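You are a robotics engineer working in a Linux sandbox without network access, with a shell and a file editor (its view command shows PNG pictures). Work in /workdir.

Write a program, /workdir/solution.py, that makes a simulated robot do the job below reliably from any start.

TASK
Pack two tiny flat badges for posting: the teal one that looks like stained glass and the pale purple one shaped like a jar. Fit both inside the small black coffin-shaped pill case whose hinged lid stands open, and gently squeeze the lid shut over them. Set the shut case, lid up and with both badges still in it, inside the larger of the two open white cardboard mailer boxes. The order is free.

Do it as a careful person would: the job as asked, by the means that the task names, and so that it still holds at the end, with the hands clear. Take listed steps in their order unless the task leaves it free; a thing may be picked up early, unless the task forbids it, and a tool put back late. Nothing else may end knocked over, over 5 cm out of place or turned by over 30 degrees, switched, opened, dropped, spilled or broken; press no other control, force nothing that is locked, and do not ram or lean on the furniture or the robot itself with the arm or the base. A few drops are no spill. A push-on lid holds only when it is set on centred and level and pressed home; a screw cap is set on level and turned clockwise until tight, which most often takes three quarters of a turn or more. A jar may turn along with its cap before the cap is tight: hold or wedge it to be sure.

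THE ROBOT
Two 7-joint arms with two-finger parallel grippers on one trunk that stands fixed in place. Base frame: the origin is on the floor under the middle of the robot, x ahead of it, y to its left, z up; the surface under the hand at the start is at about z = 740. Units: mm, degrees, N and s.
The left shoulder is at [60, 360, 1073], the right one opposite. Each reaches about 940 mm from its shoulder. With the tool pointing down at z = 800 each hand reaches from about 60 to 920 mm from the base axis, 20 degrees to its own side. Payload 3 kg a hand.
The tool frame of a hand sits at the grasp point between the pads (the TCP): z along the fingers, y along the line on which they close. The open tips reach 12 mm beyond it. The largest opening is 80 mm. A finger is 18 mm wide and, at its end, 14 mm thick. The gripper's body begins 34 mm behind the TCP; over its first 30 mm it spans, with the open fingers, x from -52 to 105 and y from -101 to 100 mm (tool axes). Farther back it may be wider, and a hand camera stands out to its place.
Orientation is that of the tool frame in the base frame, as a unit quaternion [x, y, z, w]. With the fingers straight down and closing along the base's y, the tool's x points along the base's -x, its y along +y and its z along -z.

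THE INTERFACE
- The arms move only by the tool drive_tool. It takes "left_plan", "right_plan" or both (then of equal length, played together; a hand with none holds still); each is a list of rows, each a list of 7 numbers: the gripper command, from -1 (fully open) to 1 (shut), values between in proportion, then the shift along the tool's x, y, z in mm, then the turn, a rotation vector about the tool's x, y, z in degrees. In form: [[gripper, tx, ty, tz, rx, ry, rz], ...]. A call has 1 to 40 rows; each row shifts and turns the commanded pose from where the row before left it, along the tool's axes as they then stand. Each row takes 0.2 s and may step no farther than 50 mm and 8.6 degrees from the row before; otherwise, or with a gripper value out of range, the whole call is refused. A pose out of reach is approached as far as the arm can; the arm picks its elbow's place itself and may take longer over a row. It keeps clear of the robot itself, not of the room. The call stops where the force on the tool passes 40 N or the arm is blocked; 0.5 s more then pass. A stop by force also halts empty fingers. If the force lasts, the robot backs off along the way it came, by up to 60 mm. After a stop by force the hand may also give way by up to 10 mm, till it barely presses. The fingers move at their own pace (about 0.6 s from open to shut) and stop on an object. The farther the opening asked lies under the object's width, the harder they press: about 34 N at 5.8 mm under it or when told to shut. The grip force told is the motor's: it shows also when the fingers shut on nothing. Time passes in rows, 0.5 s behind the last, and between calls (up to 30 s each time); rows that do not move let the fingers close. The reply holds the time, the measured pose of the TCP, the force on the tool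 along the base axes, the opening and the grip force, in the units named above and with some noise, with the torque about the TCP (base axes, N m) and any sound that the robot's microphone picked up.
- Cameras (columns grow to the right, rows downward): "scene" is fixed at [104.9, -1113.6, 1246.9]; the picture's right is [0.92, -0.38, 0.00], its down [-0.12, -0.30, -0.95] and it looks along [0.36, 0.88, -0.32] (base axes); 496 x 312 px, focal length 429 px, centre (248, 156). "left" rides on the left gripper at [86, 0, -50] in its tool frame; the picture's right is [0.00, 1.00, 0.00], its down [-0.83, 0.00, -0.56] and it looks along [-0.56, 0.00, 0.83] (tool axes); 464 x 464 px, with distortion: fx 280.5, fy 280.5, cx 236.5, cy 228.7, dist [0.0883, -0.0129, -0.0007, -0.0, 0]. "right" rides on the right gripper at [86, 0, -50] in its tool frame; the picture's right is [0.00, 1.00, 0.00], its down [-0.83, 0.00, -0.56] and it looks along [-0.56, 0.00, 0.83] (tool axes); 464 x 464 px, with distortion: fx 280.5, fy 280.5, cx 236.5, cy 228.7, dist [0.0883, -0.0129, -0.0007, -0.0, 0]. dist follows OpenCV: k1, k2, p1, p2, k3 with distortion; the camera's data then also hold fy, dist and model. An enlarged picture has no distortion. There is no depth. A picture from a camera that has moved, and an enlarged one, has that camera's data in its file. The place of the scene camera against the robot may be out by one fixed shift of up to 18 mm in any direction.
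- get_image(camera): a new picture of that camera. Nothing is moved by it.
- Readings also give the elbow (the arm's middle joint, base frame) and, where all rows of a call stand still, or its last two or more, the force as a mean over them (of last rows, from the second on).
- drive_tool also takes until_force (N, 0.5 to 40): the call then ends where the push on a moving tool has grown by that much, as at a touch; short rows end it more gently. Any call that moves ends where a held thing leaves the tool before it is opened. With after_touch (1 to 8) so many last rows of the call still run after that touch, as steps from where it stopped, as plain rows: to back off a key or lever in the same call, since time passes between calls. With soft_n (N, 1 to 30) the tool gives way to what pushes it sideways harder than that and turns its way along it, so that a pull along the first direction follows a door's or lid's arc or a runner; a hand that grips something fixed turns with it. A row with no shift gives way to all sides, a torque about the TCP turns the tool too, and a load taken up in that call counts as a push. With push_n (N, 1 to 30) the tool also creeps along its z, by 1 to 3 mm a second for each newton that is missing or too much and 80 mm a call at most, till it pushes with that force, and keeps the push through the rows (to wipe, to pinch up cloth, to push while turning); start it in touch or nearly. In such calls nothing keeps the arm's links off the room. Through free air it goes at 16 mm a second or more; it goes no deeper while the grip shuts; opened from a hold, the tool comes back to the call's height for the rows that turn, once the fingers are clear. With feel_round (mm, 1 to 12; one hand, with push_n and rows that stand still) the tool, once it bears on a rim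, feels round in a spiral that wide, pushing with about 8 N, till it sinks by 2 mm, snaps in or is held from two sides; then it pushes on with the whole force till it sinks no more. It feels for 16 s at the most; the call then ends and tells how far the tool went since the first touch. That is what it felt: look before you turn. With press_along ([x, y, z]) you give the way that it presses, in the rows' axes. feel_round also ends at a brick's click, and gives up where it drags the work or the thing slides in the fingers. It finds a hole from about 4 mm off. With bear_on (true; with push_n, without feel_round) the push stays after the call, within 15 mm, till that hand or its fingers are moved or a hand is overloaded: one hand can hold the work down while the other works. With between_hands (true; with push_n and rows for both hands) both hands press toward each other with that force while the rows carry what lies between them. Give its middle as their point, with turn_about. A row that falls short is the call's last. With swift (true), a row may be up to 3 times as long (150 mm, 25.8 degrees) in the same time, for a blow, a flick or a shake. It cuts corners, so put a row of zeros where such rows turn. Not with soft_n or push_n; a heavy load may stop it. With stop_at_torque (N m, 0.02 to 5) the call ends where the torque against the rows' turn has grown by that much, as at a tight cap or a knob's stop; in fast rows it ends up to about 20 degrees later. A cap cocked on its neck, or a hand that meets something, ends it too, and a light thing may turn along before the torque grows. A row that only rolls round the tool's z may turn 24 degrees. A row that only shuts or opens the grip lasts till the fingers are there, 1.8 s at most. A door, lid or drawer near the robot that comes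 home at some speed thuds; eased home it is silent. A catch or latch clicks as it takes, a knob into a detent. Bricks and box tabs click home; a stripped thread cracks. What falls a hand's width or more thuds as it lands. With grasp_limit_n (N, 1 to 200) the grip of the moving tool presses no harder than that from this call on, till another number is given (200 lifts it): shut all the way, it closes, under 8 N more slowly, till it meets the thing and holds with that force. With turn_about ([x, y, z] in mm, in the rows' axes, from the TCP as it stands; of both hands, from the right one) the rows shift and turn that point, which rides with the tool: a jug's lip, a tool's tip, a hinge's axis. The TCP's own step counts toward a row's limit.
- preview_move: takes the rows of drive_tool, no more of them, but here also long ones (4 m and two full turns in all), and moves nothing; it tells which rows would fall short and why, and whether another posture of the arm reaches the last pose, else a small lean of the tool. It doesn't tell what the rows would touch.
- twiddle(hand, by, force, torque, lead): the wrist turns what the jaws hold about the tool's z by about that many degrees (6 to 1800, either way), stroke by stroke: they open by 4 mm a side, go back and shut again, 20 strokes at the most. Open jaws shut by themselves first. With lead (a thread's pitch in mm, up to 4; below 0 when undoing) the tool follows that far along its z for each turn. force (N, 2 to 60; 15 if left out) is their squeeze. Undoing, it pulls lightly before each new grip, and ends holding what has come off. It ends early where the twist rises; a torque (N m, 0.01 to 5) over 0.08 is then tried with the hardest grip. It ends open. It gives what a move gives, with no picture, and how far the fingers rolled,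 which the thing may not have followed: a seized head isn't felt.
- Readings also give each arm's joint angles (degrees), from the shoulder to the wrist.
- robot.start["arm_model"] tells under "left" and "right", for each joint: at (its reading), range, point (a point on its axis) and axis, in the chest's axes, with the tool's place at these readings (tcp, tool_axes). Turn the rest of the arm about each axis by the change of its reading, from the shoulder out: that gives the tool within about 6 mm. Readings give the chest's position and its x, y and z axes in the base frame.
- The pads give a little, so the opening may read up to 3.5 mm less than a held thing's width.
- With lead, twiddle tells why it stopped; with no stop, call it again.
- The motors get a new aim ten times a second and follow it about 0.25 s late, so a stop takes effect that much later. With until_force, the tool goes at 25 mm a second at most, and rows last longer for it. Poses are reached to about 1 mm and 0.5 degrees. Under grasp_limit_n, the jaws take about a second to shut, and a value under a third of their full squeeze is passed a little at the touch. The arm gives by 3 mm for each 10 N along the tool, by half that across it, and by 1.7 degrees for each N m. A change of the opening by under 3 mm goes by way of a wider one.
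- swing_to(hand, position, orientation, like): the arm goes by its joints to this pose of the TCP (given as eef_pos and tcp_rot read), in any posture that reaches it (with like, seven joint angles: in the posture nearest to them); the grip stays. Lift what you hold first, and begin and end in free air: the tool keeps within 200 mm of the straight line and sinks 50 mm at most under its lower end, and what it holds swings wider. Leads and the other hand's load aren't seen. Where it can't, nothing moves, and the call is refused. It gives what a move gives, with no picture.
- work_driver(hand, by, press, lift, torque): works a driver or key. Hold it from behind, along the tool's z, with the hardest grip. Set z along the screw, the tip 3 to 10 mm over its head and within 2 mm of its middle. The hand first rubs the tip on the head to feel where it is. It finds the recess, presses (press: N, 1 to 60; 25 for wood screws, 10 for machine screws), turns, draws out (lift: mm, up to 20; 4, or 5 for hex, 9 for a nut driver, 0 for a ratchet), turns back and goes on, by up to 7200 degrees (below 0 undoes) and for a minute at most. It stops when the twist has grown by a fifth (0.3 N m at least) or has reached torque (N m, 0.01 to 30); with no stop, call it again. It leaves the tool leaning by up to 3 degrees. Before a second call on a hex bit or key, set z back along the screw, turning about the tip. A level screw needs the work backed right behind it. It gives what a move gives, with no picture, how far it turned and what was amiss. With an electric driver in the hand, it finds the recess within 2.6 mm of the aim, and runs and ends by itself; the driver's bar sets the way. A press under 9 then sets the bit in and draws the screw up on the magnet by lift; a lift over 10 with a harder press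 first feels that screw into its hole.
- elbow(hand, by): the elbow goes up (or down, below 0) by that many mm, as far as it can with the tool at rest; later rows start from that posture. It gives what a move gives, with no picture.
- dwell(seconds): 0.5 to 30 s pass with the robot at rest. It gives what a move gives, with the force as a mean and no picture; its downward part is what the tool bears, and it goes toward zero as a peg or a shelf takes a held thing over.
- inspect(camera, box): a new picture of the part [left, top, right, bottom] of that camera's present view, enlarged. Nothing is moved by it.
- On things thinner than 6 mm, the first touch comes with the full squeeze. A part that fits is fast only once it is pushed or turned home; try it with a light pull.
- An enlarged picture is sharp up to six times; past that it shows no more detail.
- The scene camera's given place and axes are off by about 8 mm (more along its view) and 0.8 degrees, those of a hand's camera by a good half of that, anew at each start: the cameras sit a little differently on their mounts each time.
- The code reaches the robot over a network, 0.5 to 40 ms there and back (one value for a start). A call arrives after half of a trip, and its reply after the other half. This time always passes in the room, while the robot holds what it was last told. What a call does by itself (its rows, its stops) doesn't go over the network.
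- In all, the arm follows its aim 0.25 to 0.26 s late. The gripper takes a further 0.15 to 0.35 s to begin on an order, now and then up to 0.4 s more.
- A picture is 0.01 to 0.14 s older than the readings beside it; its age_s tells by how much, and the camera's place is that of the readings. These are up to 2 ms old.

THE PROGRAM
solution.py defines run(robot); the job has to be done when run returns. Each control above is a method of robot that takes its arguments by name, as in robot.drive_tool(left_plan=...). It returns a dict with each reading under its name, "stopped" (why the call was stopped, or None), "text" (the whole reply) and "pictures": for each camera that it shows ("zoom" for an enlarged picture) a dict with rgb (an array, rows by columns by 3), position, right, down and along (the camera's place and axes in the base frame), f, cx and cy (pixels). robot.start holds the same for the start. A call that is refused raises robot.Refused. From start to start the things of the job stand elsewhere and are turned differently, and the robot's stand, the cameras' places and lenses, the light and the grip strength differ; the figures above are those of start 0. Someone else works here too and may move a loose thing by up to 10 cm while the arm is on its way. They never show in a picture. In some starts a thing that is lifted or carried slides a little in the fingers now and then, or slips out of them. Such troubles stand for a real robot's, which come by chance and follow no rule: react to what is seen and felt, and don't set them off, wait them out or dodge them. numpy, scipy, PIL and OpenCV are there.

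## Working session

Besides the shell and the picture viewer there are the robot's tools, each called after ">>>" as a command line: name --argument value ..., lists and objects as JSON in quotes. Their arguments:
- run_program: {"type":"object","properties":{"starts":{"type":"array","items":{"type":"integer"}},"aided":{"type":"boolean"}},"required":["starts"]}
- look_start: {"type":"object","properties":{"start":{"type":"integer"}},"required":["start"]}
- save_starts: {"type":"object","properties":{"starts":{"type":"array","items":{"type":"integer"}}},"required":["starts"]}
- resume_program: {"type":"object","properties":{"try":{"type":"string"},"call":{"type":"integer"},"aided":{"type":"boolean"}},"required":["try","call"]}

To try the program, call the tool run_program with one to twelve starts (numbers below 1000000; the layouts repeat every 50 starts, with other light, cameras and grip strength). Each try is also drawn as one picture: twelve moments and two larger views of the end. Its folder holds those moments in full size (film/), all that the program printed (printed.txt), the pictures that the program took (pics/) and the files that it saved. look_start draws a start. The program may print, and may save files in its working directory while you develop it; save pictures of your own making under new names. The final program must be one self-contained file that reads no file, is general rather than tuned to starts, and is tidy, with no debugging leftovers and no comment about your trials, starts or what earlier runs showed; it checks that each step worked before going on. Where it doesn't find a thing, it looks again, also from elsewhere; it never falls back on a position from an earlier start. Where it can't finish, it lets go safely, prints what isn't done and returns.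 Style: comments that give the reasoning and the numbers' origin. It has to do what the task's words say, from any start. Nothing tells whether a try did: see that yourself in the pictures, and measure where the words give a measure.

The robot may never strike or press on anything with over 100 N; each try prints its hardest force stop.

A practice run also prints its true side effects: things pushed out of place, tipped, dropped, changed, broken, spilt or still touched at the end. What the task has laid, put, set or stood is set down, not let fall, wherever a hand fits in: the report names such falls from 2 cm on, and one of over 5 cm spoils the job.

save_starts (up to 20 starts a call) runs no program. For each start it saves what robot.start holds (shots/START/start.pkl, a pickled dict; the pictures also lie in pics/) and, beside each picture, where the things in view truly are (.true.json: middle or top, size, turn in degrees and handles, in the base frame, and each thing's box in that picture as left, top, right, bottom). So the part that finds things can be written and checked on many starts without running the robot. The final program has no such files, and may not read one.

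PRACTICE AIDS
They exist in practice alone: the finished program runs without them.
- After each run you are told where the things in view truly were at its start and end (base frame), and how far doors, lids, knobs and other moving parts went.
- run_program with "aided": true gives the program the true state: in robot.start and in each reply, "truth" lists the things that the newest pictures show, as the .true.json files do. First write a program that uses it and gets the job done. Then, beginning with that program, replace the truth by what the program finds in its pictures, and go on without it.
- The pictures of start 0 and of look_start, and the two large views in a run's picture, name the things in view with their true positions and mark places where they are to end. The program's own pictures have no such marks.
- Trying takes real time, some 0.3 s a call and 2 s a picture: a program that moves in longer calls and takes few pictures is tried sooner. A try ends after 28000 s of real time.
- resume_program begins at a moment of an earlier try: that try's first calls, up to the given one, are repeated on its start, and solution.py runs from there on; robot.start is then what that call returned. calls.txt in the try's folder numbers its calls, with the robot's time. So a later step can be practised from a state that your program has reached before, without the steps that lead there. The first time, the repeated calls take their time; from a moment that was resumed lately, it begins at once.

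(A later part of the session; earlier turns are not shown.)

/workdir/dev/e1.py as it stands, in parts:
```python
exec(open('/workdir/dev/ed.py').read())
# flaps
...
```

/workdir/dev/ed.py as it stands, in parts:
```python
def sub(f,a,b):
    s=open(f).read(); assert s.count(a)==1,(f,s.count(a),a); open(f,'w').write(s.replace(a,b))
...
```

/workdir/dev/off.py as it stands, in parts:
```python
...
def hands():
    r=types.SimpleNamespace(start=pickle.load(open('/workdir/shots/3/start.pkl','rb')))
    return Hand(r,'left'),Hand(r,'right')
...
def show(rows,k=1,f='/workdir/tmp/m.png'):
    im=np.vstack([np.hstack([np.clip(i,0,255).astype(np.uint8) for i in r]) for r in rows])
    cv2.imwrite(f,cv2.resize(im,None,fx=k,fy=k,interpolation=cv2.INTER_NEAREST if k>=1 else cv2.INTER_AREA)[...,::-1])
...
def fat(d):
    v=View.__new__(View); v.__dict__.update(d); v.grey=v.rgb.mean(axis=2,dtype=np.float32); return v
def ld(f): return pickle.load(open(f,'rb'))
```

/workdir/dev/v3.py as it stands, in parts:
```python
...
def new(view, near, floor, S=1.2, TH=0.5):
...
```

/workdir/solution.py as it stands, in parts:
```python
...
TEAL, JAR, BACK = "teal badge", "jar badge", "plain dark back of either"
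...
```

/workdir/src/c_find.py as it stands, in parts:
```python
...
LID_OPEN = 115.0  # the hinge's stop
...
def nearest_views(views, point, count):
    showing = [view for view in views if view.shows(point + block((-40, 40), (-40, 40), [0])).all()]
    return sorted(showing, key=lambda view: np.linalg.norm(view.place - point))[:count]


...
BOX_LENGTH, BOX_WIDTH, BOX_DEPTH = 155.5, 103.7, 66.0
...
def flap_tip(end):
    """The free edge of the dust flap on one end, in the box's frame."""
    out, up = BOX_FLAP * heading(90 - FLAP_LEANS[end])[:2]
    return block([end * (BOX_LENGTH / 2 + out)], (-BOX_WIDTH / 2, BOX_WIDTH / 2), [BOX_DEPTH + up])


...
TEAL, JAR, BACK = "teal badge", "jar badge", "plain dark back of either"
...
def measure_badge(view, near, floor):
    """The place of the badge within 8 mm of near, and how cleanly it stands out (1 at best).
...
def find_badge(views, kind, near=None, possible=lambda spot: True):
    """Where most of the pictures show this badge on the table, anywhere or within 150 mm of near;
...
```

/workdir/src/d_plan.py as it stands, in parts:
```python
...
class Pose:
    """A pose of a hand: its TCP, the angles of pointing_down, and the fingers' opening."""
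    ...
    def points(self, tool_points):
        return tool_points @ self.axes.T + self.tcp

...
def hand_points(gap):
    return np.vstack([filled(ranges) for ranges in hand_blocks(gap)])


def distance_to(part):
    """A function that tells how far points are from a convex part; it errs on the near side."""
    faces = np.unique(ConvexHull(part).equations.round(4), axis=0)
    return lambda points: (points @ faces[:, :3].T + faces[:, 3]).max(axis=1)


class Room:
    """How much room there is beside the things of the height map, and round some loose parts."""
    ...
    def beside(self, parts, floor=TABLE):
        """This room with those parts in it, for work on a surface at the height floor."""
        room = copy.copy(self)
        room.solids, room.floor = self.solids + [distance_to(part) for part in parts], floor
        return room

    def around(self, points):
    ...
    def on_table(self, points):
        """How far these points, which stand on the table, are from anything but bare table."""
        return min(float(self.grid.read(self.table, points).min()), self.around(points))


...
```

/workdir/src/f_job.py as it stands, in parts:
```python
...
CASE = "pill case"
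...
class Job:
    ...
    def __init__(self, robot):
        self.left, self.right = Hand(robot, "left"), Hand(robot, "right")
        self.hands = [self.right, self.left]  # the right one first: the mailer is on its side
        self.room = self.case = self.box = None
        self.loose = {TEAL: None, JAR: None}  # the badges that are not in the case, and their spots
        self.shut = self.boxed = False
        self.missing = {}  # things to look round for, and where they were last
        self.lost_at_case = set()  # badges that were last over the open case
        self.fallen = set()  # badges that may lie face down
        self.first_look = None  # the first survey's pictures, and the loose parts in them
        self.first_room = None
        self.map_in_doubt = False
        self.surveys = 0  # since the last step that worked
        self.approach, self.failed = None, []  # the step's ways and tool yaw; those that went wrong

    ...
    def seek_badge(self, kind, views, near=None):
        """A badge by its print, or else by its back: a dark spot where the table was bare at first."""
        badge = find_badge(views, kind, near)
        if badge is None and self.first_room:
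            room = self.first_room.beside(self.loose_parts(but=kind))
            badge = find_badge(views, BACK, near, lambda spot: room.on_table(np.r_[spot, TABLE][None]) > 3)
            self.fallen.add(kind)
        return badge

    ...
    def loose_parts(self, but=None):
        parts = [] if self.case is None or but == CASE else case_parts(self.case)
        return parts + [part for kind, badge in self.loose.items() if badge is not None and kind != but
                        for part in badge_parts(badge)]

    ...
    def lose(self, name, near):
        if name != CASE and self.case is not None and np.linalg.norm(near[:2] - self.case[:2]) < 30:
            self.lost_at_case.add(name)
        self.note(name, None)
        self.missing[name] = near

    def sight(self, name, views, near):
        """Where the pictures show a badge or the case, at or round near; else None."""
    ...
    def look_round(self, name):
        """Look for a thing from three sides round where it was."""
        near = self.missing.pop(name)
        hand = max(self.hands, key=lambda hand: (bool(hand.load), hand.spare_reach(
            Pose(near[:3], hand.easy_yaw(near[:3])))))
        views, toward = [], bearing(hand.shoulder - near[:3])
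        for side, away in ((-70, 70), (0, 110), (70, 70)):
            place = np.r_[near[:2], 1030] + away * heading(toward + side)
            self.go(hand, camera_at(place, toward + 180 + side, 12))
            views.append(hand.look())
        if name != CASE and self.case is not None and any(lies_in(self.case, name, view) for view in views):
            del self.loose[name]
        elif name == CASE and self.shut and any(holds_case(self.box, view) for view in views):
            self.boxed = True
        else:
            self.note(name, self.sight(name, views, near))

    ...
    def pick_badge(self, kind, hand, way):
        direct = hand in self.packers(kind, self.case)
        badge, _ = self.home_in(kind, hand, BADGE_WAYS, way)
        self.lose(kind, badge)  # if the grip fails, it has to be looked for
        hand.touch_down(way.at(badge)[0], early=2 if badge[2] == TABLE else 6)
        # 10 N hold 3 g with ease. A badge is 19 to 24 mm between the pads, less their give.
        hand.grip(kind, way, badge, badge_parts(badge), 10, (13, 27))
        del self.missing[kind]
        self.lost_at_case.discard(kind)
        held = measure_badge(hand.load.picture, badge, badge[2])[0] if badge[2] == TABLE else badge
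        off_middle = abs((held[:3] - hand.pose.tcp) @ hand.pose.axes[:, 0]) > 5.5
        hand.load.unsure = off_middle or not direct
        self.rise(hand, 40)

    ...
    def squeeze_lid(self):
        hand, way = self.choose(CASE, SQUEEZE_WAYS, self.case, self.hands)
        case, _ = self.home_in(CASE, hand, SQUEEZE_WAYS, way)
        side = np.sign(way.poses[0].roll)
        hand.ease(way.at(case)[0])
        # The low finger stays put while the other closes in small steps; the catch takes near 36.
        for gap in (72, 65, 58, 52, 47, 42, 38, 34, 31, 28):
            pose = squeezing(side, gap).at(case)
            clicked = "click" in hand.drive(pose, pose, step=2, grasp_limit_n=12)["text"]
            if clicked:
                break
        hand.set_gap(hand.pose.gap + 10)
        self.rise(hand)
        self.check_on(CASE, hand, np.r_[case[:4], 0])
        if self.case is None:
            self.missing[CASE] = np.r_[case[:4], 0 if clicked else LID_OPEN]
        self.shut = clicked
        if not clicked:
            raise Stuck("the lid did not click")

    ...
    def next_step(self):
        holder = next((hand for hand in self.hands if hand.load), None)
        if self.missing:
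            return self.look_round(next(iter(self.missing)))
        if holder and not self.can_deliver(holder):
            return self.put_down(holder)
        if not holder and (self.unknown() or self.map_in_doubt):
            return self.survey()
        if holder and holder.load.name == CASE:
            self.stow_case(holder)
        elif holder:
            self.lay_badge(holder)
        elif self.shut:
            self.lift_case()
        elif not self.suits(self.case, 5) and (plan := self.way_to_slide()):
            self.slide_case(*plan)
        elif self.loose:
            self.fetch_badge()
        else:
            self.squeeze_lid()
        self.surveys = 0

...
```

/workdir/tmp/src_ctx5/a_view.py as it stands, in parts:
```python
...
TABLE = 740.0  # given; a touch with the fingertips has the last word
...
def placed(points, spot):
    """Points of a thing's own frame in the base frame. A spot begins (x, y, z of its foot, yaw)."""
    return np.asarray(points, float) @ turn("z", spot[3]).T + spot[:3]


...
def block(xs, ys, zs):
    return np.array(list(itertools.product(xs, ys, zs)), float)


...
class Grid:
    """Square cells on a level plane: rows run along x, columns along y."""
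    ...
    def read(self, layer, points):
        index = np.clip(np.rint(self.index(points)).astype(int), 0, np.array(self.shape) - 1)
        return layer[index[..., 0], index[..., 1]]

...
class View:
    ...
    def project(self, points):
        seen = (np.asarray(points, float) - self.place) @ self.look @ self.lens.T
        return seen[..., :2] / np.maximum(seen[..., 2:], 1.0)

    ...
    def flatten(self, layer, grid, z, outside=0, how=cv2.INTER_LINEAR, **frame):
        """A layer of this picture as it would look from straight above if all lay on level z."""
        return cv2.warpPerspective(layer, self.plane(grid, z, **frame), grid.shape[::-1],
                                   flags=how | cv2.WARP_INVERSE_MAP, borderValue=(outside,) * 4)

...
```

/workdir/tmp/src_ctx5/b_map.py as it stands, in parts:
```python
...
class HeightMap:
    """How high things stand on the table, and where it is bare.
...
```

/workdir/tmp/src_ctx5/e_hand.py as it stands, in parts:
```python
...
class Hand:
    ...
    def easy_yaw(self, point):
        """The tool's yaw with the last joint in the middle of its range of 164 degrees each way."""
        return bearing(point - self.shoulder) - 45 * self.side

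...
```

```bash
cd /workdir; sed -n 1,5p runs/024_start125/moves.txt; grep -n "" runs/024_start125/moves.txt | awk -F'[: ]+' '{print}' | sed -n 95,135p | cut -c1-220
```

```text
1 2.3 r 9 [419.2, -478.4, 1079.4] 79.9 0.0 [-0.1, 1.1, -0.1]
2 3.2 r 2 [420.8, -479.6, 1079.2] 79.9 0.0 [-0.5, 0.8, -0.9]
3 5.7 l 9 [419.9, 480.5, 1079.9] 80.1 0.0 [-0.1, -0.3, -0.4]
4 6.6 l 2 [419.9, 480.3, 1079.9] 80.1 0.0 [0.8, -0.2, -0.5]
5 8.7 l 8 [396.1, 175.4, 1018.0] 80.1 0.1 [0.1, 1.1, 0.5]
95:149 211.5 r 5 [775.2, -242.9, 1009.1] 79.9 0.0 [0.3, 0.7, -0.4]
96:151 213.3 r 6 [680.3, -347.3, 1011.4] 79.9 0.2 [0.5, -0.7, 0.0]
97:153 215.0 r 6 [555.1, -417.4, 1014.2] 79.9 0.0 [0.1, 0.0, -0.6]
98:155 217.2 r 8 [420.1, -479.4, 1080.1] 79.9 0.1 [0.2, 0.2, -0.8]
99:156 234.4 r 14 [350.8, -107.7, 830.4] 37.6 0.1 [0.1, -0.5, 0.0]
100:157 235.3 r 2 [351.0, -107.2, 829.5] 37.7 0.0 [0.5, -0.9, -0.2]
101:159 238.1 r 11 [350.4, -107.4, 782.0] 37.7 0.0 [0.2, -0.2, 0.2]
102:161 240.0 r 7 [349.4, -107.4, 756.1] 37.7 0.1 [0.1, -0.4, 0.0]
103:162 243.0 r 26 [349.2, -107.5, 752.3] 37.7 0.0 [0.1, -0.5, 0.4] stopped in row 12 (rig..touch
104:163 245.5 r 4 [349.1, -107.4, 752.3] 15.5 10.1 [0.1, -0.2, 0.1]
105:165 247.0 r 5 [349.3, -106.7, 777.8] 15.5 9.4 [1.0, 0.1, -0.3]
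106:166 247.9 r 2 [349.0, -106.3, 792.8] 15.5 9.7 [0.1, -0.1, -0.2]
107:167 251.4 r 14 [550.3, -202.8, 807.7] 15.5 10.4 [0.4, 0.2, 0.2]
108:168 252.3 r 2 [550.9, -201.4, 799.3] 15.5 9.9 [-0.3, 0.6, -0.2]
109:169 254.4 r 4 [550.9, -201.3, 799.3] 69.9 0.1 [-0.3, 0.3, 0.2]
110:170 255.3 r 2 [551.0, -201.7, 840.3] 69.9 0.2 [-0.7, -0.1, -0.1]
111:171 256.2 r 2 [550.0, -201.1, 840.6] 80.0 0.0 [-0.3, 0.7, 1.2]
112:172 260.6 r 19 [552.9, -204.1, 962.7] 80.0 0.1 [-0.3, 0.0, -0.6]
113:173 261.5 r 2 [552.9, -204.1, 962.7] 80.0 0.1 [-0.2, 0.3, 0.6]
114:175 264.4 r 12 [516.2, -212.0, 963.0] 80.0 0.0 [-0.5, 0.4, 0.3]
115:176 265.3 r 2 [516.2, -212.1, 962.9] 80.0 0.0 [0.3, 0.3, -0.5]
116:178 268.3 r 12 [551.3, -198.4, 963.6] 80.0 0.1 [-0.6, 0.6, 0.0]
117:179 269.2 r 2 [551.4, -198.4, 963.6] 80.0 0.1 [0.5, 0.4, 0.4]
118:181 273.1 r 16 [420.1, -479.9, 1080.3] 80.0 0.0 [0.2, 0.3, 0.3]
119:182 274.0 r 2 [420.3, -479.7, 1080.3] 80.0 0.0 [0.7, 0.5, -0.6]
120:183 275.3 l 4 [419.6, 479.3, 1080.6] 80.1 0.0 [-0.7, -0.8, 0.3]
121:184 276.2 l 2 [420.2, 480.2, 1079.4] 80.1 0.0 [0.2, 0.5, -0.2]
122:185 278.3 l 8 [394.8, 175.4, 1017.8] 80.1 0.1 [-1.0, -0.2, 0.0]
123:187 279.9 l 5 [476.8, 90.1, 1008.6] 80.1 0.0 [-0.2, -0.4, 0.0]
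124:189 281.6 l 6 [409.5, -54.9, 1024.0] 80.1 0.0 [0.0, 0.8, -0.1]
125:191 283.6 l 7 [542.5, 3.8, 1015.4] 80.1 0.0 [0.2, -0.3, 0.5]
126:193 285.2 l 5 [577.3, 130.7, 1008.3] 80.1 0.1 [-0.2, 0.1, -0.4]
127:195 286.8 l 5 [681.9, 45.8, 1016.6] 80.1 0.1 [-0.5, -1.0, -0.3]
128:197 289.1 l 9 [638.9, 177.0, 1008.9] 80.1 0.1 [0.0, -0.4, 0.5]
129:199 290.9 l 6 [720.3, 16.6, 1007.6] 80.1 0.1 [1.1, -0.5, 0.2]
130:201 292.6 l 5 [739.7, 153.0, 1008.4] 80.1 0.1 [-0.5, 0.0, 0.3]
131:203 294.5 l 7 [542.1, 231.8, 1014.4] 80.1 0.0 [-0.3, 0.6, -0.3]
132:205 297.1 l 10 [419.1, 479.6, 1079.4] 80.1 0.0 [1.6, -0.9, -0.4]
133:206 298.8 r 6 [395.7, -375.7, 1019.6] 80.0 0.1 [-0.6, 0.8, -0.2]
134:208 300.4 r 5 [476.0, -290.6, 1008.5] 80.0 0.1 [-0.4, 0.1, -0.3]
135:210 302.1 r 6 [406.8, -118.2, 1022.9] 80.0 0.1 [0.4, -0.4, -0.9]
```

```bash
cd /workdir; python -c "
from PIL import Image
ims=[Image.open('runs/024_start125/film/'+n) for n in ['05_203s.png','06_261s.png','07_380s.png']]
print(ims[0].size)
w,h=ims[0].size
o=Image.new('RGB',(w,h*3))
for i,m in enumerate(ims): o.paste(m,(0,h*i))
o.save('tmp/m.png')
"; ls runs/024_start125/pics | sed -n 1,200p | tr '\n' ' '
```

```text
(640, 400)
000_left.json 000_left.png 000_right.json 000_right.png 000_scene.json 000_scene.png 007_left.json 007_left.png 009_left.json 009_left.png 012_left.json 012_left.png 014_left.json 014_left.png 016_left.json 016_left.png 019_left.json 019_left.png 021_left.json 021_left.png 023_left.json 023_left.png 026_left.json 026_left.png 028_left.json 028_left.png 032_right.json 032_right.png 034_right.json 034_right.png 036_right.json 036_right.png 038_right.json 038_right.png 041_right.json 041_right.png 043_right.json 043_right.png 045_right.json 045_right.png 048_right.json 048_right.png 050_right.json 050_right.png 052_right.json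 052_right.png 055_right.json 055_right.png 060_right.json 060_right.png 062_right.json 062_right.png 068_right.json 068_right.png 082_right.json 082_right.png 085_right.json 085_right.png 089_right.json 089_right.png 093_right.json 093_right.png 095_right.json 095_right.png 100_right.json 100_right.png 107_right.json 107_right.png 109_right.json 109_right.png 116_right.json 116_right.png 122_left.json 122_left.png 126_left.json 126_left.png 129_left.json 129_left.png 136_left.json 136_left.png 138_left.json 138_left.png 140_left.json 140_left.png 142_left.json 142_left.png 145_left.json 145_left.png 147_left.json 147_left.png 149_left.json 149_left.png 151_left.json 151_left.png 153_left.json 153_left.png 156_left.json 156_left.png 159_right.json 159_right.png 161_right.json 161_right.png 163_right.json 163_right.png 165_right.json 165_right.png 168_right.json 168_right.png 170_right.json 170_right.png 172_right.json 172_right.png 174_right.json 174_right.png 176_right.json 176_right.png 178_right.json 178_right.png 181_right.json 181_right.png 186_right.json 186_right.png 188_right.json 188_right.png 192_right.json 192_right.png 204_right.json 204_right.png 207_right.json 207_right.png 210_right.json 210_right.png 217_left.json 217_left.png 219_left.json 219_left.png 221_left.json 221_left.png 223_left.json 223_left.png 225_left.json 225_left.png 227_left.json 227_left.png 229_left.json 229_left.png 232_left.json 232_left.png 234_left.json 234_left.png 236_left.json 236_left.png 239_right.json 239_right.png 241_right.json 241_right.png 243_right.json 243_right.png 245_right.json 245_right.png 247_right.json 247_right.png 250_right.json 250_right.png 252_right.json 252_right.png 254_right.json 254_right.png 256_right.json 256_right.png 258_right.json 258_right.png 260_right.json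 260_right.png 268_right.json 268_right.png 274_right.json 274_right.png 276_right.json 276_right.png 282_right.json 282_right.png 289_left.json 289_left.png 291_left.json 291_left.png 293_left.json 293_left.png 295_left.json 295_left.png 297_left.json 297_left.png 299_left.json 299_left.png 301_left.json 301_left.png 303_left.json 303_left.png 305_left.json 305_left.png 
```

View /workdir/tmp/m.png

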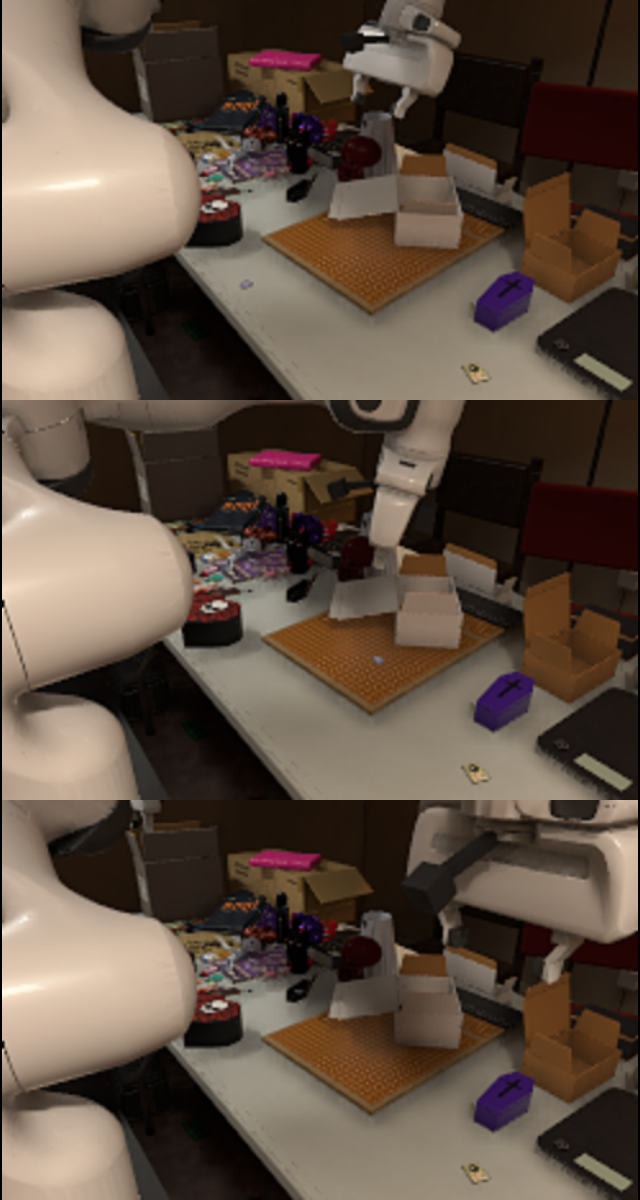

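```bash
cd /workdir; cat dev/off.py; sed -n 135,165p runs/024_start125/moves.txt | cut -c1-150; python - <<'E'
import pickle,sys
sys.path.insert(0,'dev')
from off import *
from PIL import Image
rows=[]
for n in ['048','155','228','295']:
    views,loose=ld(f'runs/024_start125/{n}_survey.pkl')
    rows.append(np.hstack([views[i].rgb[60:400,60:400] for i in (11,14,15,19)]))
Image.fromarray(np.vstack(rows)).save('tmp/m.png')
E
```

```text
import sys,pickle,time,glob,os,warnings,types
warnings.simplefilter('ignore')
exec(''.join(open(f).read() for f in sorted(glob.glob('/workdir/src/*.py'))))
np.set_printoptions(suppress=True,precision=2,linewidth=200)
CT=np.array([[0,1,0],[-.8265,0,-.5629],[-.5629,0,.8265]]).T
def mk(r,mount=np.zeros(6),gap=80):
    p=list(r['pictures'].values())[0]
    R=Rotation.from_matrix(np.column_stack([p['right'],p['down'],p['along']])@CT.T).as_matrix()
    return View(p,mount,p['position']-R@CAMERA_AT,R,gap)
def views(run):
    d=pickle.load(open(f'/workdir/runs/{run}/survey.pkl','rb')); V=[]
    for h in ('left','right'):
        v=[mk(r) for r in d[h]]; d[h+'mount']=calibrate(v); V+=v
    return V,d
def tr(d,name):
    for r in d['left']+d['right']:
        for e in r['truth']:
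            if e['name']==name: return e
def hands():
    r=types.SimpleNamespace(start=pickle.load(open('/workdir/shots/3/start.pkl','rb')))
    return Hand(r,'left'),Hand(r,'right')
def col(a,lo,hi):
    m=np.isnan(a); o=cv2.applyColorMap(np.clip(np.nan_to_num((a-lo)/(hi-lo))*255,0,255).astype(np.uint8),cv2.COLORMAP_TURBO)[...,::-1].copy(); o[m]=0; return o
def mapim(m):
    im=col(m.top,735,880); im[m.bare]=90; return im[::-1,::-1]
def show(rows,k=1,f='/workdir/tmp/m.png'):
    im=np.vstack([np.hstack([np.clip(i,0,255).astype(np.uint8) for i in r]) for r in rows])
    cv2.imwrite(f,cv2.resize(im,None,fx=k,fy=k,interpolation=cv2.INTER_NEAREST if k>=1 else cv2.INTER_AREA)[...,::-1])
def draw(v,parts,common=False,im=None,c=(255,255,0)):
    im=v.rgb.copy() if im is None else im
    mix,n=outline_of(v,parts,common)
    for u in v.project(mix@np.vstack(parts)):
        if 0<=u[0]<im.shape[1]-1 and 0<=u[1]<im.shape[0]-1: im[int(round(u[1])),int(round(u[0]))]=c
    return im
def fat(d):
    v=View.__new__(View); v.__dict__.update(d); v.grey=v.rgb.mean(axis=2,dtype=np.float32); return v
def ld(f): return pickle.load(open(f,'rb'))
210 302.1 r 6 [406.8, -118.2, 1022.9] 80.0 0.1 [0.4, -0.4, -0.9]
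212 303.6 r 5 [498.1, -3.9, 1014.8] 80.0 0.2 [1.4, -0.6, -0.4]
214 305.8 r 8 [597.1, -129.6, 1008.6] 80.0 0.1 [-0.2, 0.7, -0.1]
216 307.5 r 5 [621.2, -292.5, 1016.4] 80.0 0.1 [0.3, -0.3, 0.3]
218 309.4 r 7 [715.9, -136.6, 1019.3] 80.0 0.1 [-0.1, 0.8, -0.5]
220 312.8 r 14 [730.5, -76.4, 1008.0] 80.0 0.1 [0.3, -0.3, 0.0]
222 314.5 r 5 [775.2, -243.6, 1007.4] 80.0 0.0 [0.3, -0.9, 0.1]
224 316.2 r 6 [681.1, -346.3, 1011.3] 80.0 0.1 [-0.1, 0.5, -0.5]
226 318.0 r 6 [555.0, -417.5, 1013.5] 80.0 0.1 [0.2, -1.0, 0.2]
228 320.1 r 8 [419.6, -479.5, 1079.4] 80.0 0.0 [-0.2, 0.3, -0.3]
229 338.9 r 12 [550.1, -203.5, 853.5] 40.1 0.0 [0.5, -0.3, 0.2]
230 340.4 r 2 [551.3, -202.0, 853.5] 38.9 0.0 [0.5, -0.9, -0.1]
231 344.0 r 15 [551.5, -201.0, 783.9] 38.2 0.1 [0.5, -0.4, -0.5]
232 351.4 r 36 [552.7, -200.2, 772.2] 38.2 0.0 [-0.6, -0.7, 0.1] stopped in row 34 (rig..touch
233 354.3 r 4 [552.7, -200.3, 772.3] 15.7 10.0 [-0.7, 0.4, -0.4]
235 355.8 r 5 [552.7, -200.5, 796.8] 15.7 9.9 [-0.7, -0.4, 0.5]
236 356.7 r 2 [552.6, -200.5, 812.6] 15.7 9.3 [-0.2, 0.7, -0.8]
237 361.3 r 20 [602.6, 123.2, 856.7] 15.7 9.9 [0.1, 0.0, -0.7]
238 362.2 r 2 [602.4, 123.8, 831.7] 15.7 9.2 [0.3, -0.8, 0.8]
240 365.0 r 11 [603.9, 124.3, 785.2] 15.7 9.1 [1.2, -0.2, -0.1]
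242 366.8 r 6 [604.6, 124.3, 764.7] 15.7 9.2 [-0.4, 0.1, 0.1]
243 370.8 r 40 [604.2, 124.3, 758.3] 15.7 9.8 [-0.5, -0.2, 0.5] stopped in row 18 (rig..touch
244 372.5 r 4 [604.2, 124.3, 758.3] 21.0 0.1 [0.8, 0.0, -0.5]
245 374.1 r 5 [603.8, 124.6, 783.3] 21.0 0.0 [0.4, 1.0, 0.1]
246 375.4 r 4 [603.9, 124.2, 835.3] 21.0 0.1 [-0.3, 0.1, -0.4]
248 380.0 r 19 [420.6, -482.5, 1075.8] 79.4 0.0 [0.1, -0.7, -0.2]
249 380.9 r 2 [420.0, -479.2, 1080.5] 79.4 0.1 [-0.2, 0.5, 0.1]
250 382.3 l 4 [419.8, 479.5, 1079.6] 80.1 0.0 [0.1, 0.3, 0.6]
251 383.2 l 2 [419.8, 479.5, 1079.6] 80.1 0.1 [-0.7, 0.7, -0.4]
252 385.4 l 8 [396.3, 175.7, 1019.5] 80.1 0.2 [-0.1, 0.2, -0.4]
254 387.0 l 5 [477.6, 90.3, 1008.4] 80.1 0.1 [0.1, -0.5, 0.2]Traceback (most recent call last):
  File "<stdin>", line 8, in <module>
AttributeError: 'dict' object has no attribute 'rgb'
```

View /workdir/tmp/m.png

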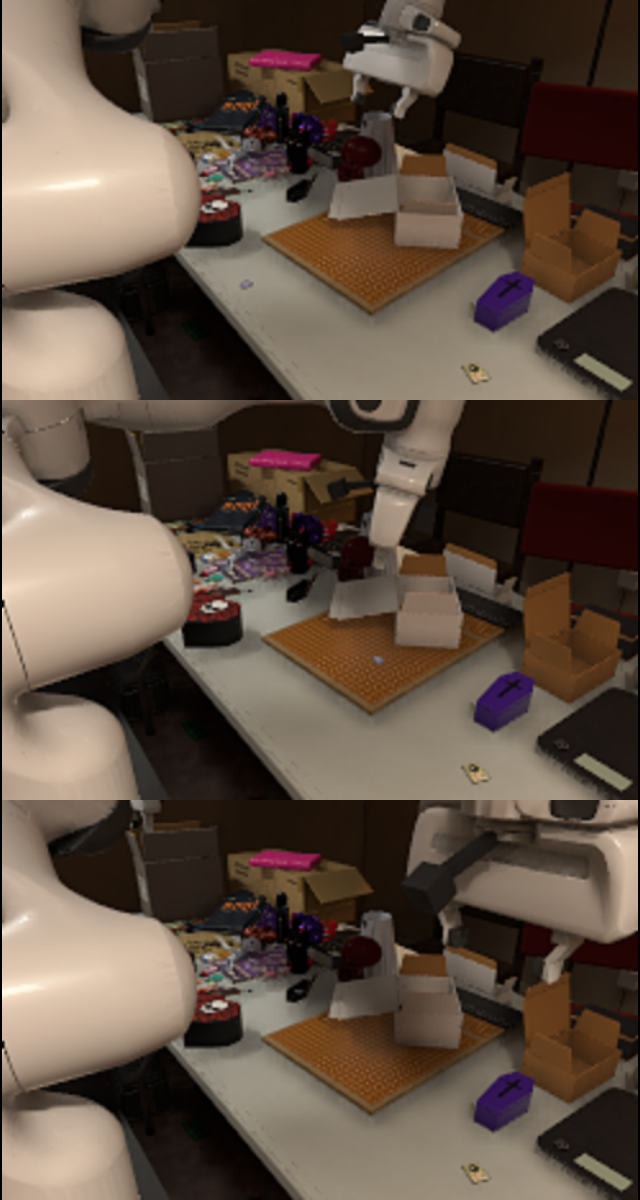

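```bash
cd /workdir; python - <<'E'
import pickle,sys
sys.path.insert(0,'dev')
from off import *
rows=[]
for n in ['155','228','295']:
    views,loose=ld(f'runs/024_start125/{n}_survey.pkl')
    views=[fat(v) for v in views]
    r=[]
    for i in (11,14,15,19):
        v=views[i]
        u=v.project(np.array([650,-215,830.])).astype(int)
        im=np.pad(v.rgb,((90,90),(90,90),(0,0)))[u[1]:u[1]+180,u[0]:u[0]+180]
        r.append(im)
    rows.append(r)
show(rows,2)
E
```

```text
(no output)
```

View /workdir/tmp/m.png

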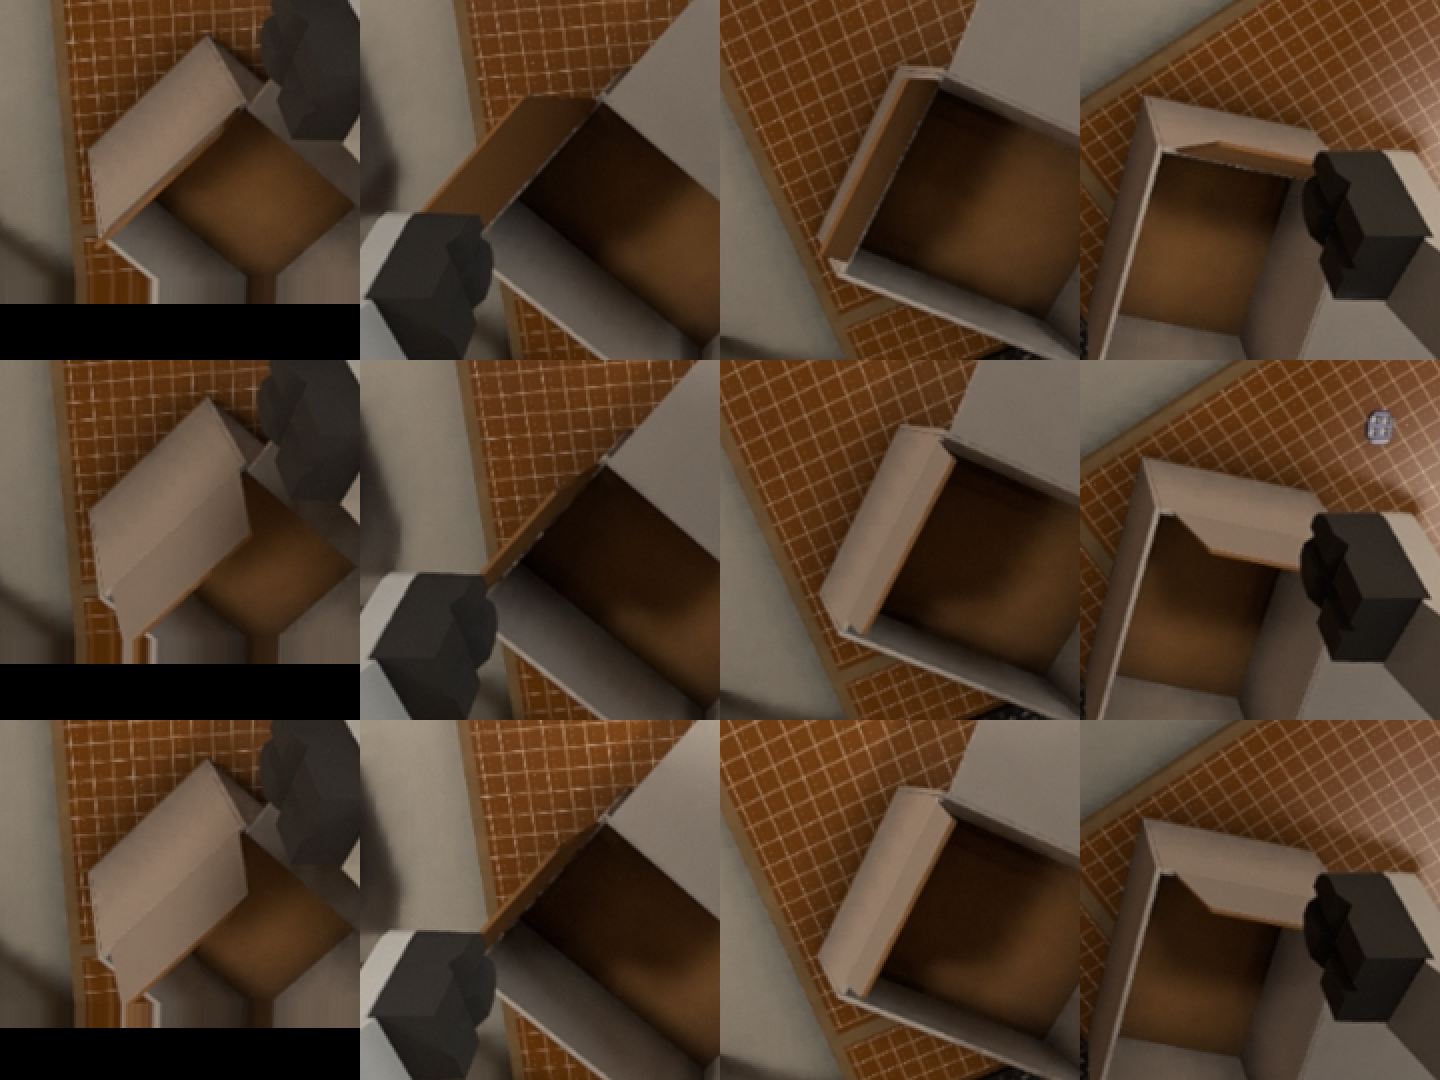

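```bash
cd /workdir; cat dev/trace.py | head -80; python - <<'E'
import pickle,sys
sys.path.insert(0,'dev')
from off import *
L,R=hands()
box=np.array([700.5,-160.9,761.9,47.6])
p=Pose(np.array([551,-201,800.]),R.easy_yaw(box[:3]))
flap=placed(np.vstack([block([-BOX_LENGTH/2],(-52,52),[66]),flap_tip(-1)]),box)
flap=np.vstack([flap,flap+[0,0,1]])
print('harness pose to flap',distance_to(flap)(p.points(hand_points(80))).min())
rows=[]
for n in ['048','155','228']:
    views,loose=ld(f'runs/024_start125/{n}_survey.pkl')
    views=[fat(v) for v in views]
    g=Grid.around((739,-348),60,0.6)
    vs=nearest_views(views,np.array([739,-348,740.]),5)
    rows.append([v.flatten(v.rgb,g,741)[::-1,::-1] for v in vs])
    print([round(measure_badge(v,np.array([739,-348,740.]),740)[1],2) for v in vs])
show(rows,1.3)
E
```

```text
# ======== development trace (not part of the program)
import pickle as _pk, time as _tm
np.set_printoptions(suppress=True,precision=1,linewidth=220)
_T={}; _N=[0]
def _log(*a):
    with open('log.txt','a') as f: print(*a,file=f)
class _Spy:
    def __init__(s,r): s.r=r; s.start=r.start
    def __getattr__(s,n):
        f=getattr(s.r,n)
        def g(**k):
            r=f(**k); _N[0]+=1
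            for e in (r.get('truth') or []): _T[e['name']]=e
            if n=='drive_tool':
                h='left' if 'left_plan' in k else 'right'; ex=[l for l in r['text'].split('\n') if not l.startswith(("left","right","chest","time","stops so"))]
                ex=[l[:22]+'..touch' if 'as much as was asked' in l else l for l in ex]
                with open('moves.txt','a') as o: print(_N[0],r['time_s'],h[0],len(k[h+'_plan']),r[h+'_eef_pos'],r[h+'_finger_gap'],r[h+'_grasp_force'],r[h+'_ft_force'],*ex,file=o)
                if ex: _log('     ',_N[0],r[h+'_eef_pos'],r[h+'_finger_gap'],*ex)
            return r
        return g
def _tr(name):
    e=_T.get({CASE:'hinged pill case',TEAL:'stained glass badge',JAR:'skull jar badge'}[name])
    return e and (e['centre'],e['yaw'],e.get('tilt'),name==CASE and _T.get('pill case lid',{}).get('now')) or ''
def _wrap(cls,n,after=None,before=True):
    f=getattr(cls,n) if cls else globals()[n]
    def g(*a,**k):
        if before: _log(f'#{_N[0]}',n,*[getattr(x,'name',x) for x in a[1:] if isinstance(x,(str,Hand))])
        try: r=f(*a,**k)
        except Stuck as e:
            if before: _log('   !!',e)
            raise
        if after: after(r,*a,**k)
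        return r
    setattr(cls,n,g) if cls else globals().__setitem__(n,g)
def _save(tag,*x): _pk.dump(x,open(f'{_N[0]:03d}_{tag}.pkl','wb'))
def _slim(v):
    d=dict(v.__dict__); d.pop('grey'); return d
for _n in 'look_round slide_case nudge_badge pick_badge lay_badge squeeze_lid lift_case stow_case put_down'.split(): _wrap(Job,_n)
_wrap(None,'holds_case',lambda r,b,v:(_log('   in box',r,_tr(CASE)),_save('inbox',_slim(v),b)),False)
_wrap(Job,'survey',lambda r,j:_log('  ',j.case,j.loose,j.box))
def _sg(r,j,name,views,near):
    _log(f'   {_N[0]} sight',name,r,'' if r is None or name!=CASE else round(fit_case(views,r,(1.5,))[1],2),_tr(name)); _save('sight',name,[_slim(v) for v in views],near,r,_tr(name))
_wrap(Job,'sight',_sg,False)
_wrap(Job,'choose',lambda r,j,name,ways,spot,*a:_log('   way',r[0].name,r[1].poses[0].yaw,r[1].poses[0].pitch,r[1].poses[0].roll,r[1].poses[0].gap,round(j.room_for(name,spot[2]).clearance(*r[1].at(spot)))),False)
_wrap(None,'plan_drag',lambda r,*a:_log('   drag',r and (r[0].name,r[1].poses[0].yaw,r[1].poses[0].pitch,r[1].poses[0].roll,r[1].poses[0].gap,r[2])),False)
_wrap(None,'plan_nudge',lambda r,*a:_log('   nudge',r and (r[0].name,r[1].poses[0].yaw,r[1].poses[0].pitch,r[1].drawback,r[2])),False)
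_wrap(Job,'home_in',lambda r,j,name,h,ways,w:ways is BADGE_WAYS and _log('   way',w.poses[0].yaw,w.poses[0].pitch,w.poses[0].gap),False)
_wrap(None,'lies_in',lambda r,*a:_log('   lies_in',r,_tr(a[1])),False)
_wrap(None,'fit_box',lambda r,v,*a:len(v)==1 and (_log(f'   {_N[0]} box',r),_save('box',_slim(v[0]),a[0])),False)
_wrap(Load,'slid',lambda r,l,v:(_log('   slid',r),_save('slid',_slim(l.picture),_slim(v),l.shape)),False)
_wrap(Hand,'grip',lambda r,h,*a:_log('   grip',h.pose.tcp,h.pose.gap),False)
_wrap(None,'find_fallen',lambda r,*a:_log('   fallen',r),False)
_hm=HeightMap.__init__
def _h(s,views,loose):
    _hm(s,views,loose); _save('map',s.top,s.bare); _save('survey',[_slim(v) for v in views],loose)
HeightMap.__init__=_h
_run=run
def run(robot): _run(_Spy(robot))
harness pose to flap 0.15361829638845848
[np.float32(0.29), np.float32(0.44), np.float32(0.67), np.float32(0.59), np.float32(0.58)]
[np.float32(0.32), np.float32(0.46), np.float32(0.58), np.float32(0.6), np.float32(0.52)]
[np.float32(0.34), np.float32(0.45), np.float32(0.57), np.float32(0.56), np.float32(0.56)]
```

View /workdir/tmp/m.png

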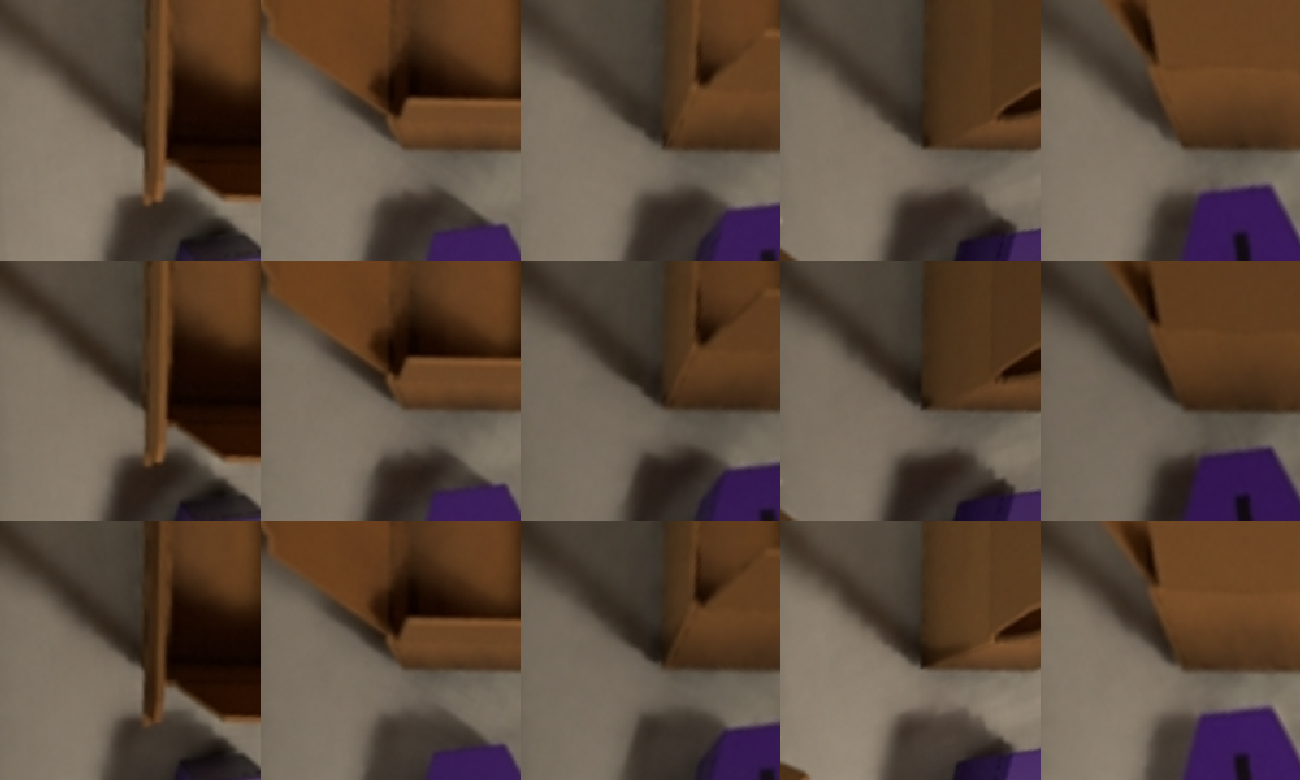

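```bash
cd /workdir; cat dev/ed.py; python - <<'E'
exec(open('dev/ed.py').read())
sub(F,'''        """A badge by its print, or else by its back: a dark spot where the table was bare at first."""
        badge = find_badge(views, kind, near)
        if badge is None and self.first_room:
            room = self.first_room.beside(self.loose_parts(but=kind))
            badge = find_badge(views, BACK, near, lambda spot: room.on_table(np.r_[spot, TABLE][None]) > 3)
            self.fallen.add(kind)
''','''        """A badge by its print, or else by its back: a dark spot near where it was lost, on table
        that was bare at first. The shaded corners at the feet of other things are not."""
        badge = find_badge(views, kind, near)
        if badge is None and kind in self.lost_at:
            room = self.first_room.beside(self.loose_parts(but=kind))
            badge = find_badge(views, BACK, self.lost_at[kind],
                               lambda spot: room.on_table(np.r_[spot, TABLE][None]) > 7)
            self.fallen.add(kind)
''')
sub(F,'''        self.missing = {}  # things to look round for, and where they were last
''','''        self.lost_at = {}  # where each thing was last lost sight of
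        self.missing = set()  # things to look round for there
''')
sub(F,'''        self.missing[name] = near

''','''        self.lost_at[name] = near
        self.missing.add(name)

''')
sub(F,'''        near = self.missing.pop(name)
''','''        self.missing.remove(name)
        near = self.lost_at[name]
''')
sub(F,"        del self.missing[kind]\n","        self.missing.remove(kind)\n")
sub(F,"self.missing[CASE] = np.r_[case[:4], 0 if clicked else LID_OPEN]","self.lost_at[CASE] = np.r_[case[:4], 0 if clicked else LID_OPEN]")
sub(F,"self.look_round(next(iter(self.missing)))","self.look_round(min(self.missing))")
E
grep -n "missing" src/*.py dev/*.py; python - <<'E'
import sys
sys.path.insert(0,'/workdir/dev')
from off import *
views,loose=ld('/workdir/runs/024_start125/048_survey.pkl'); views=[fat(v) for v in views]
room=Room(HeightMap(views,loose))
print(room.on_table(np.array([[739,-348.4,740]])))
views,loose=ld('/workdir/runs/024_start125/155_survey.pkl'); views=[fat(v) for v in views]
for m in (3,7): print(find_badge(views,BACK,None,lambda s: room.on_table(np.r_[s,TABLE][None])>m))
E
```

```text
def sub(f,a,b):
    s=open(f).read(); assert s.count(a)==1,(f,s.count(a),a); open(f,'w').write(s.replace(a,b))
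def cut(f,a,b,new):
    s=open(f).read(); i=s.index(a); j=s.index(b,i) if b else len(s); open(f,'w').write(s[:i]+new+s[j:])
A,B,C,D,E,F=['/workdir/src/'+n+'.py' for n in ('a_view','b_map','c_find','d_plan','e_hand','f_job')]
src/f_job.py:19:        self.missing = set()  # things to look round for there
src/f_job.py:90:        self.missing.add(name)
src/f_job.py:118:        self.missing.remove(name)
src/f_job.py:302:        self.missing.remove(kind)
src/f_job.py:416:        if self.missing:
src/f_job.py:417:            return self.look_round(min(self.missing))
dev/e2.py:155:        self.room, self.box, self.missing = Room(heights), find_box(views, heights), {}
dev/e2.py:191:            self.missing[name] = spot
dev/e2.py:237:        self.missing[name] = near
dev/e2.py:244:            self.missing[name] = spot
dev/e2.py:275:        del self.missing[kind]
dev/e2.py:320:sub(F,'''                    self.missing[why.load.name] = np.r_[why.where[:2], TABLE, why.load.origin[3:]]
0.0
None
None
```

```bash
cd /workdir; python - <<'E'
import sys
sys.path.insert(0,'/workdir/dev')
from off import *
for n in ('048','155','228','295'):
    views,loose=ld(f'/workdir/runs/024_start125/{n}_survey.pkl'); views=[fat(v) for v in views]
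    print(n,find_badge(views,TEAL),find_badge(views,JAR))
E
grep -n -A8 "def seek_badge" runs/024_start125/solution.py
```

```text
048 [ 465.51 -393.03  740.     50.21] [ 350.13 -107.67  740.     13.02]
155 [ 739.05 -348.41  740.     54.01] [ 350.43 -107.02  740.     11.41]
228 [ 738.73 -349.63  740.     59.72] None
295 None None
1300:    def seek_badge(self, kind, views, near=None):
1301-        """A badge by its print, or else by its back: a dark spot where the table was bare at first."""
1302-        badge = find_badge(views, kind, near)
1303-        if badge is None and self.first_room:
1304-            room = self.first_room.beside(self.loose_parts(but=kind))
1305-            badge = find_badge(views, BACK, near, lambda spot: room.on_table(np.r_[spot, TABLE][None]) > 3)
1306-            self.fallen.add(kind)
1307-        return badge
1308-
```

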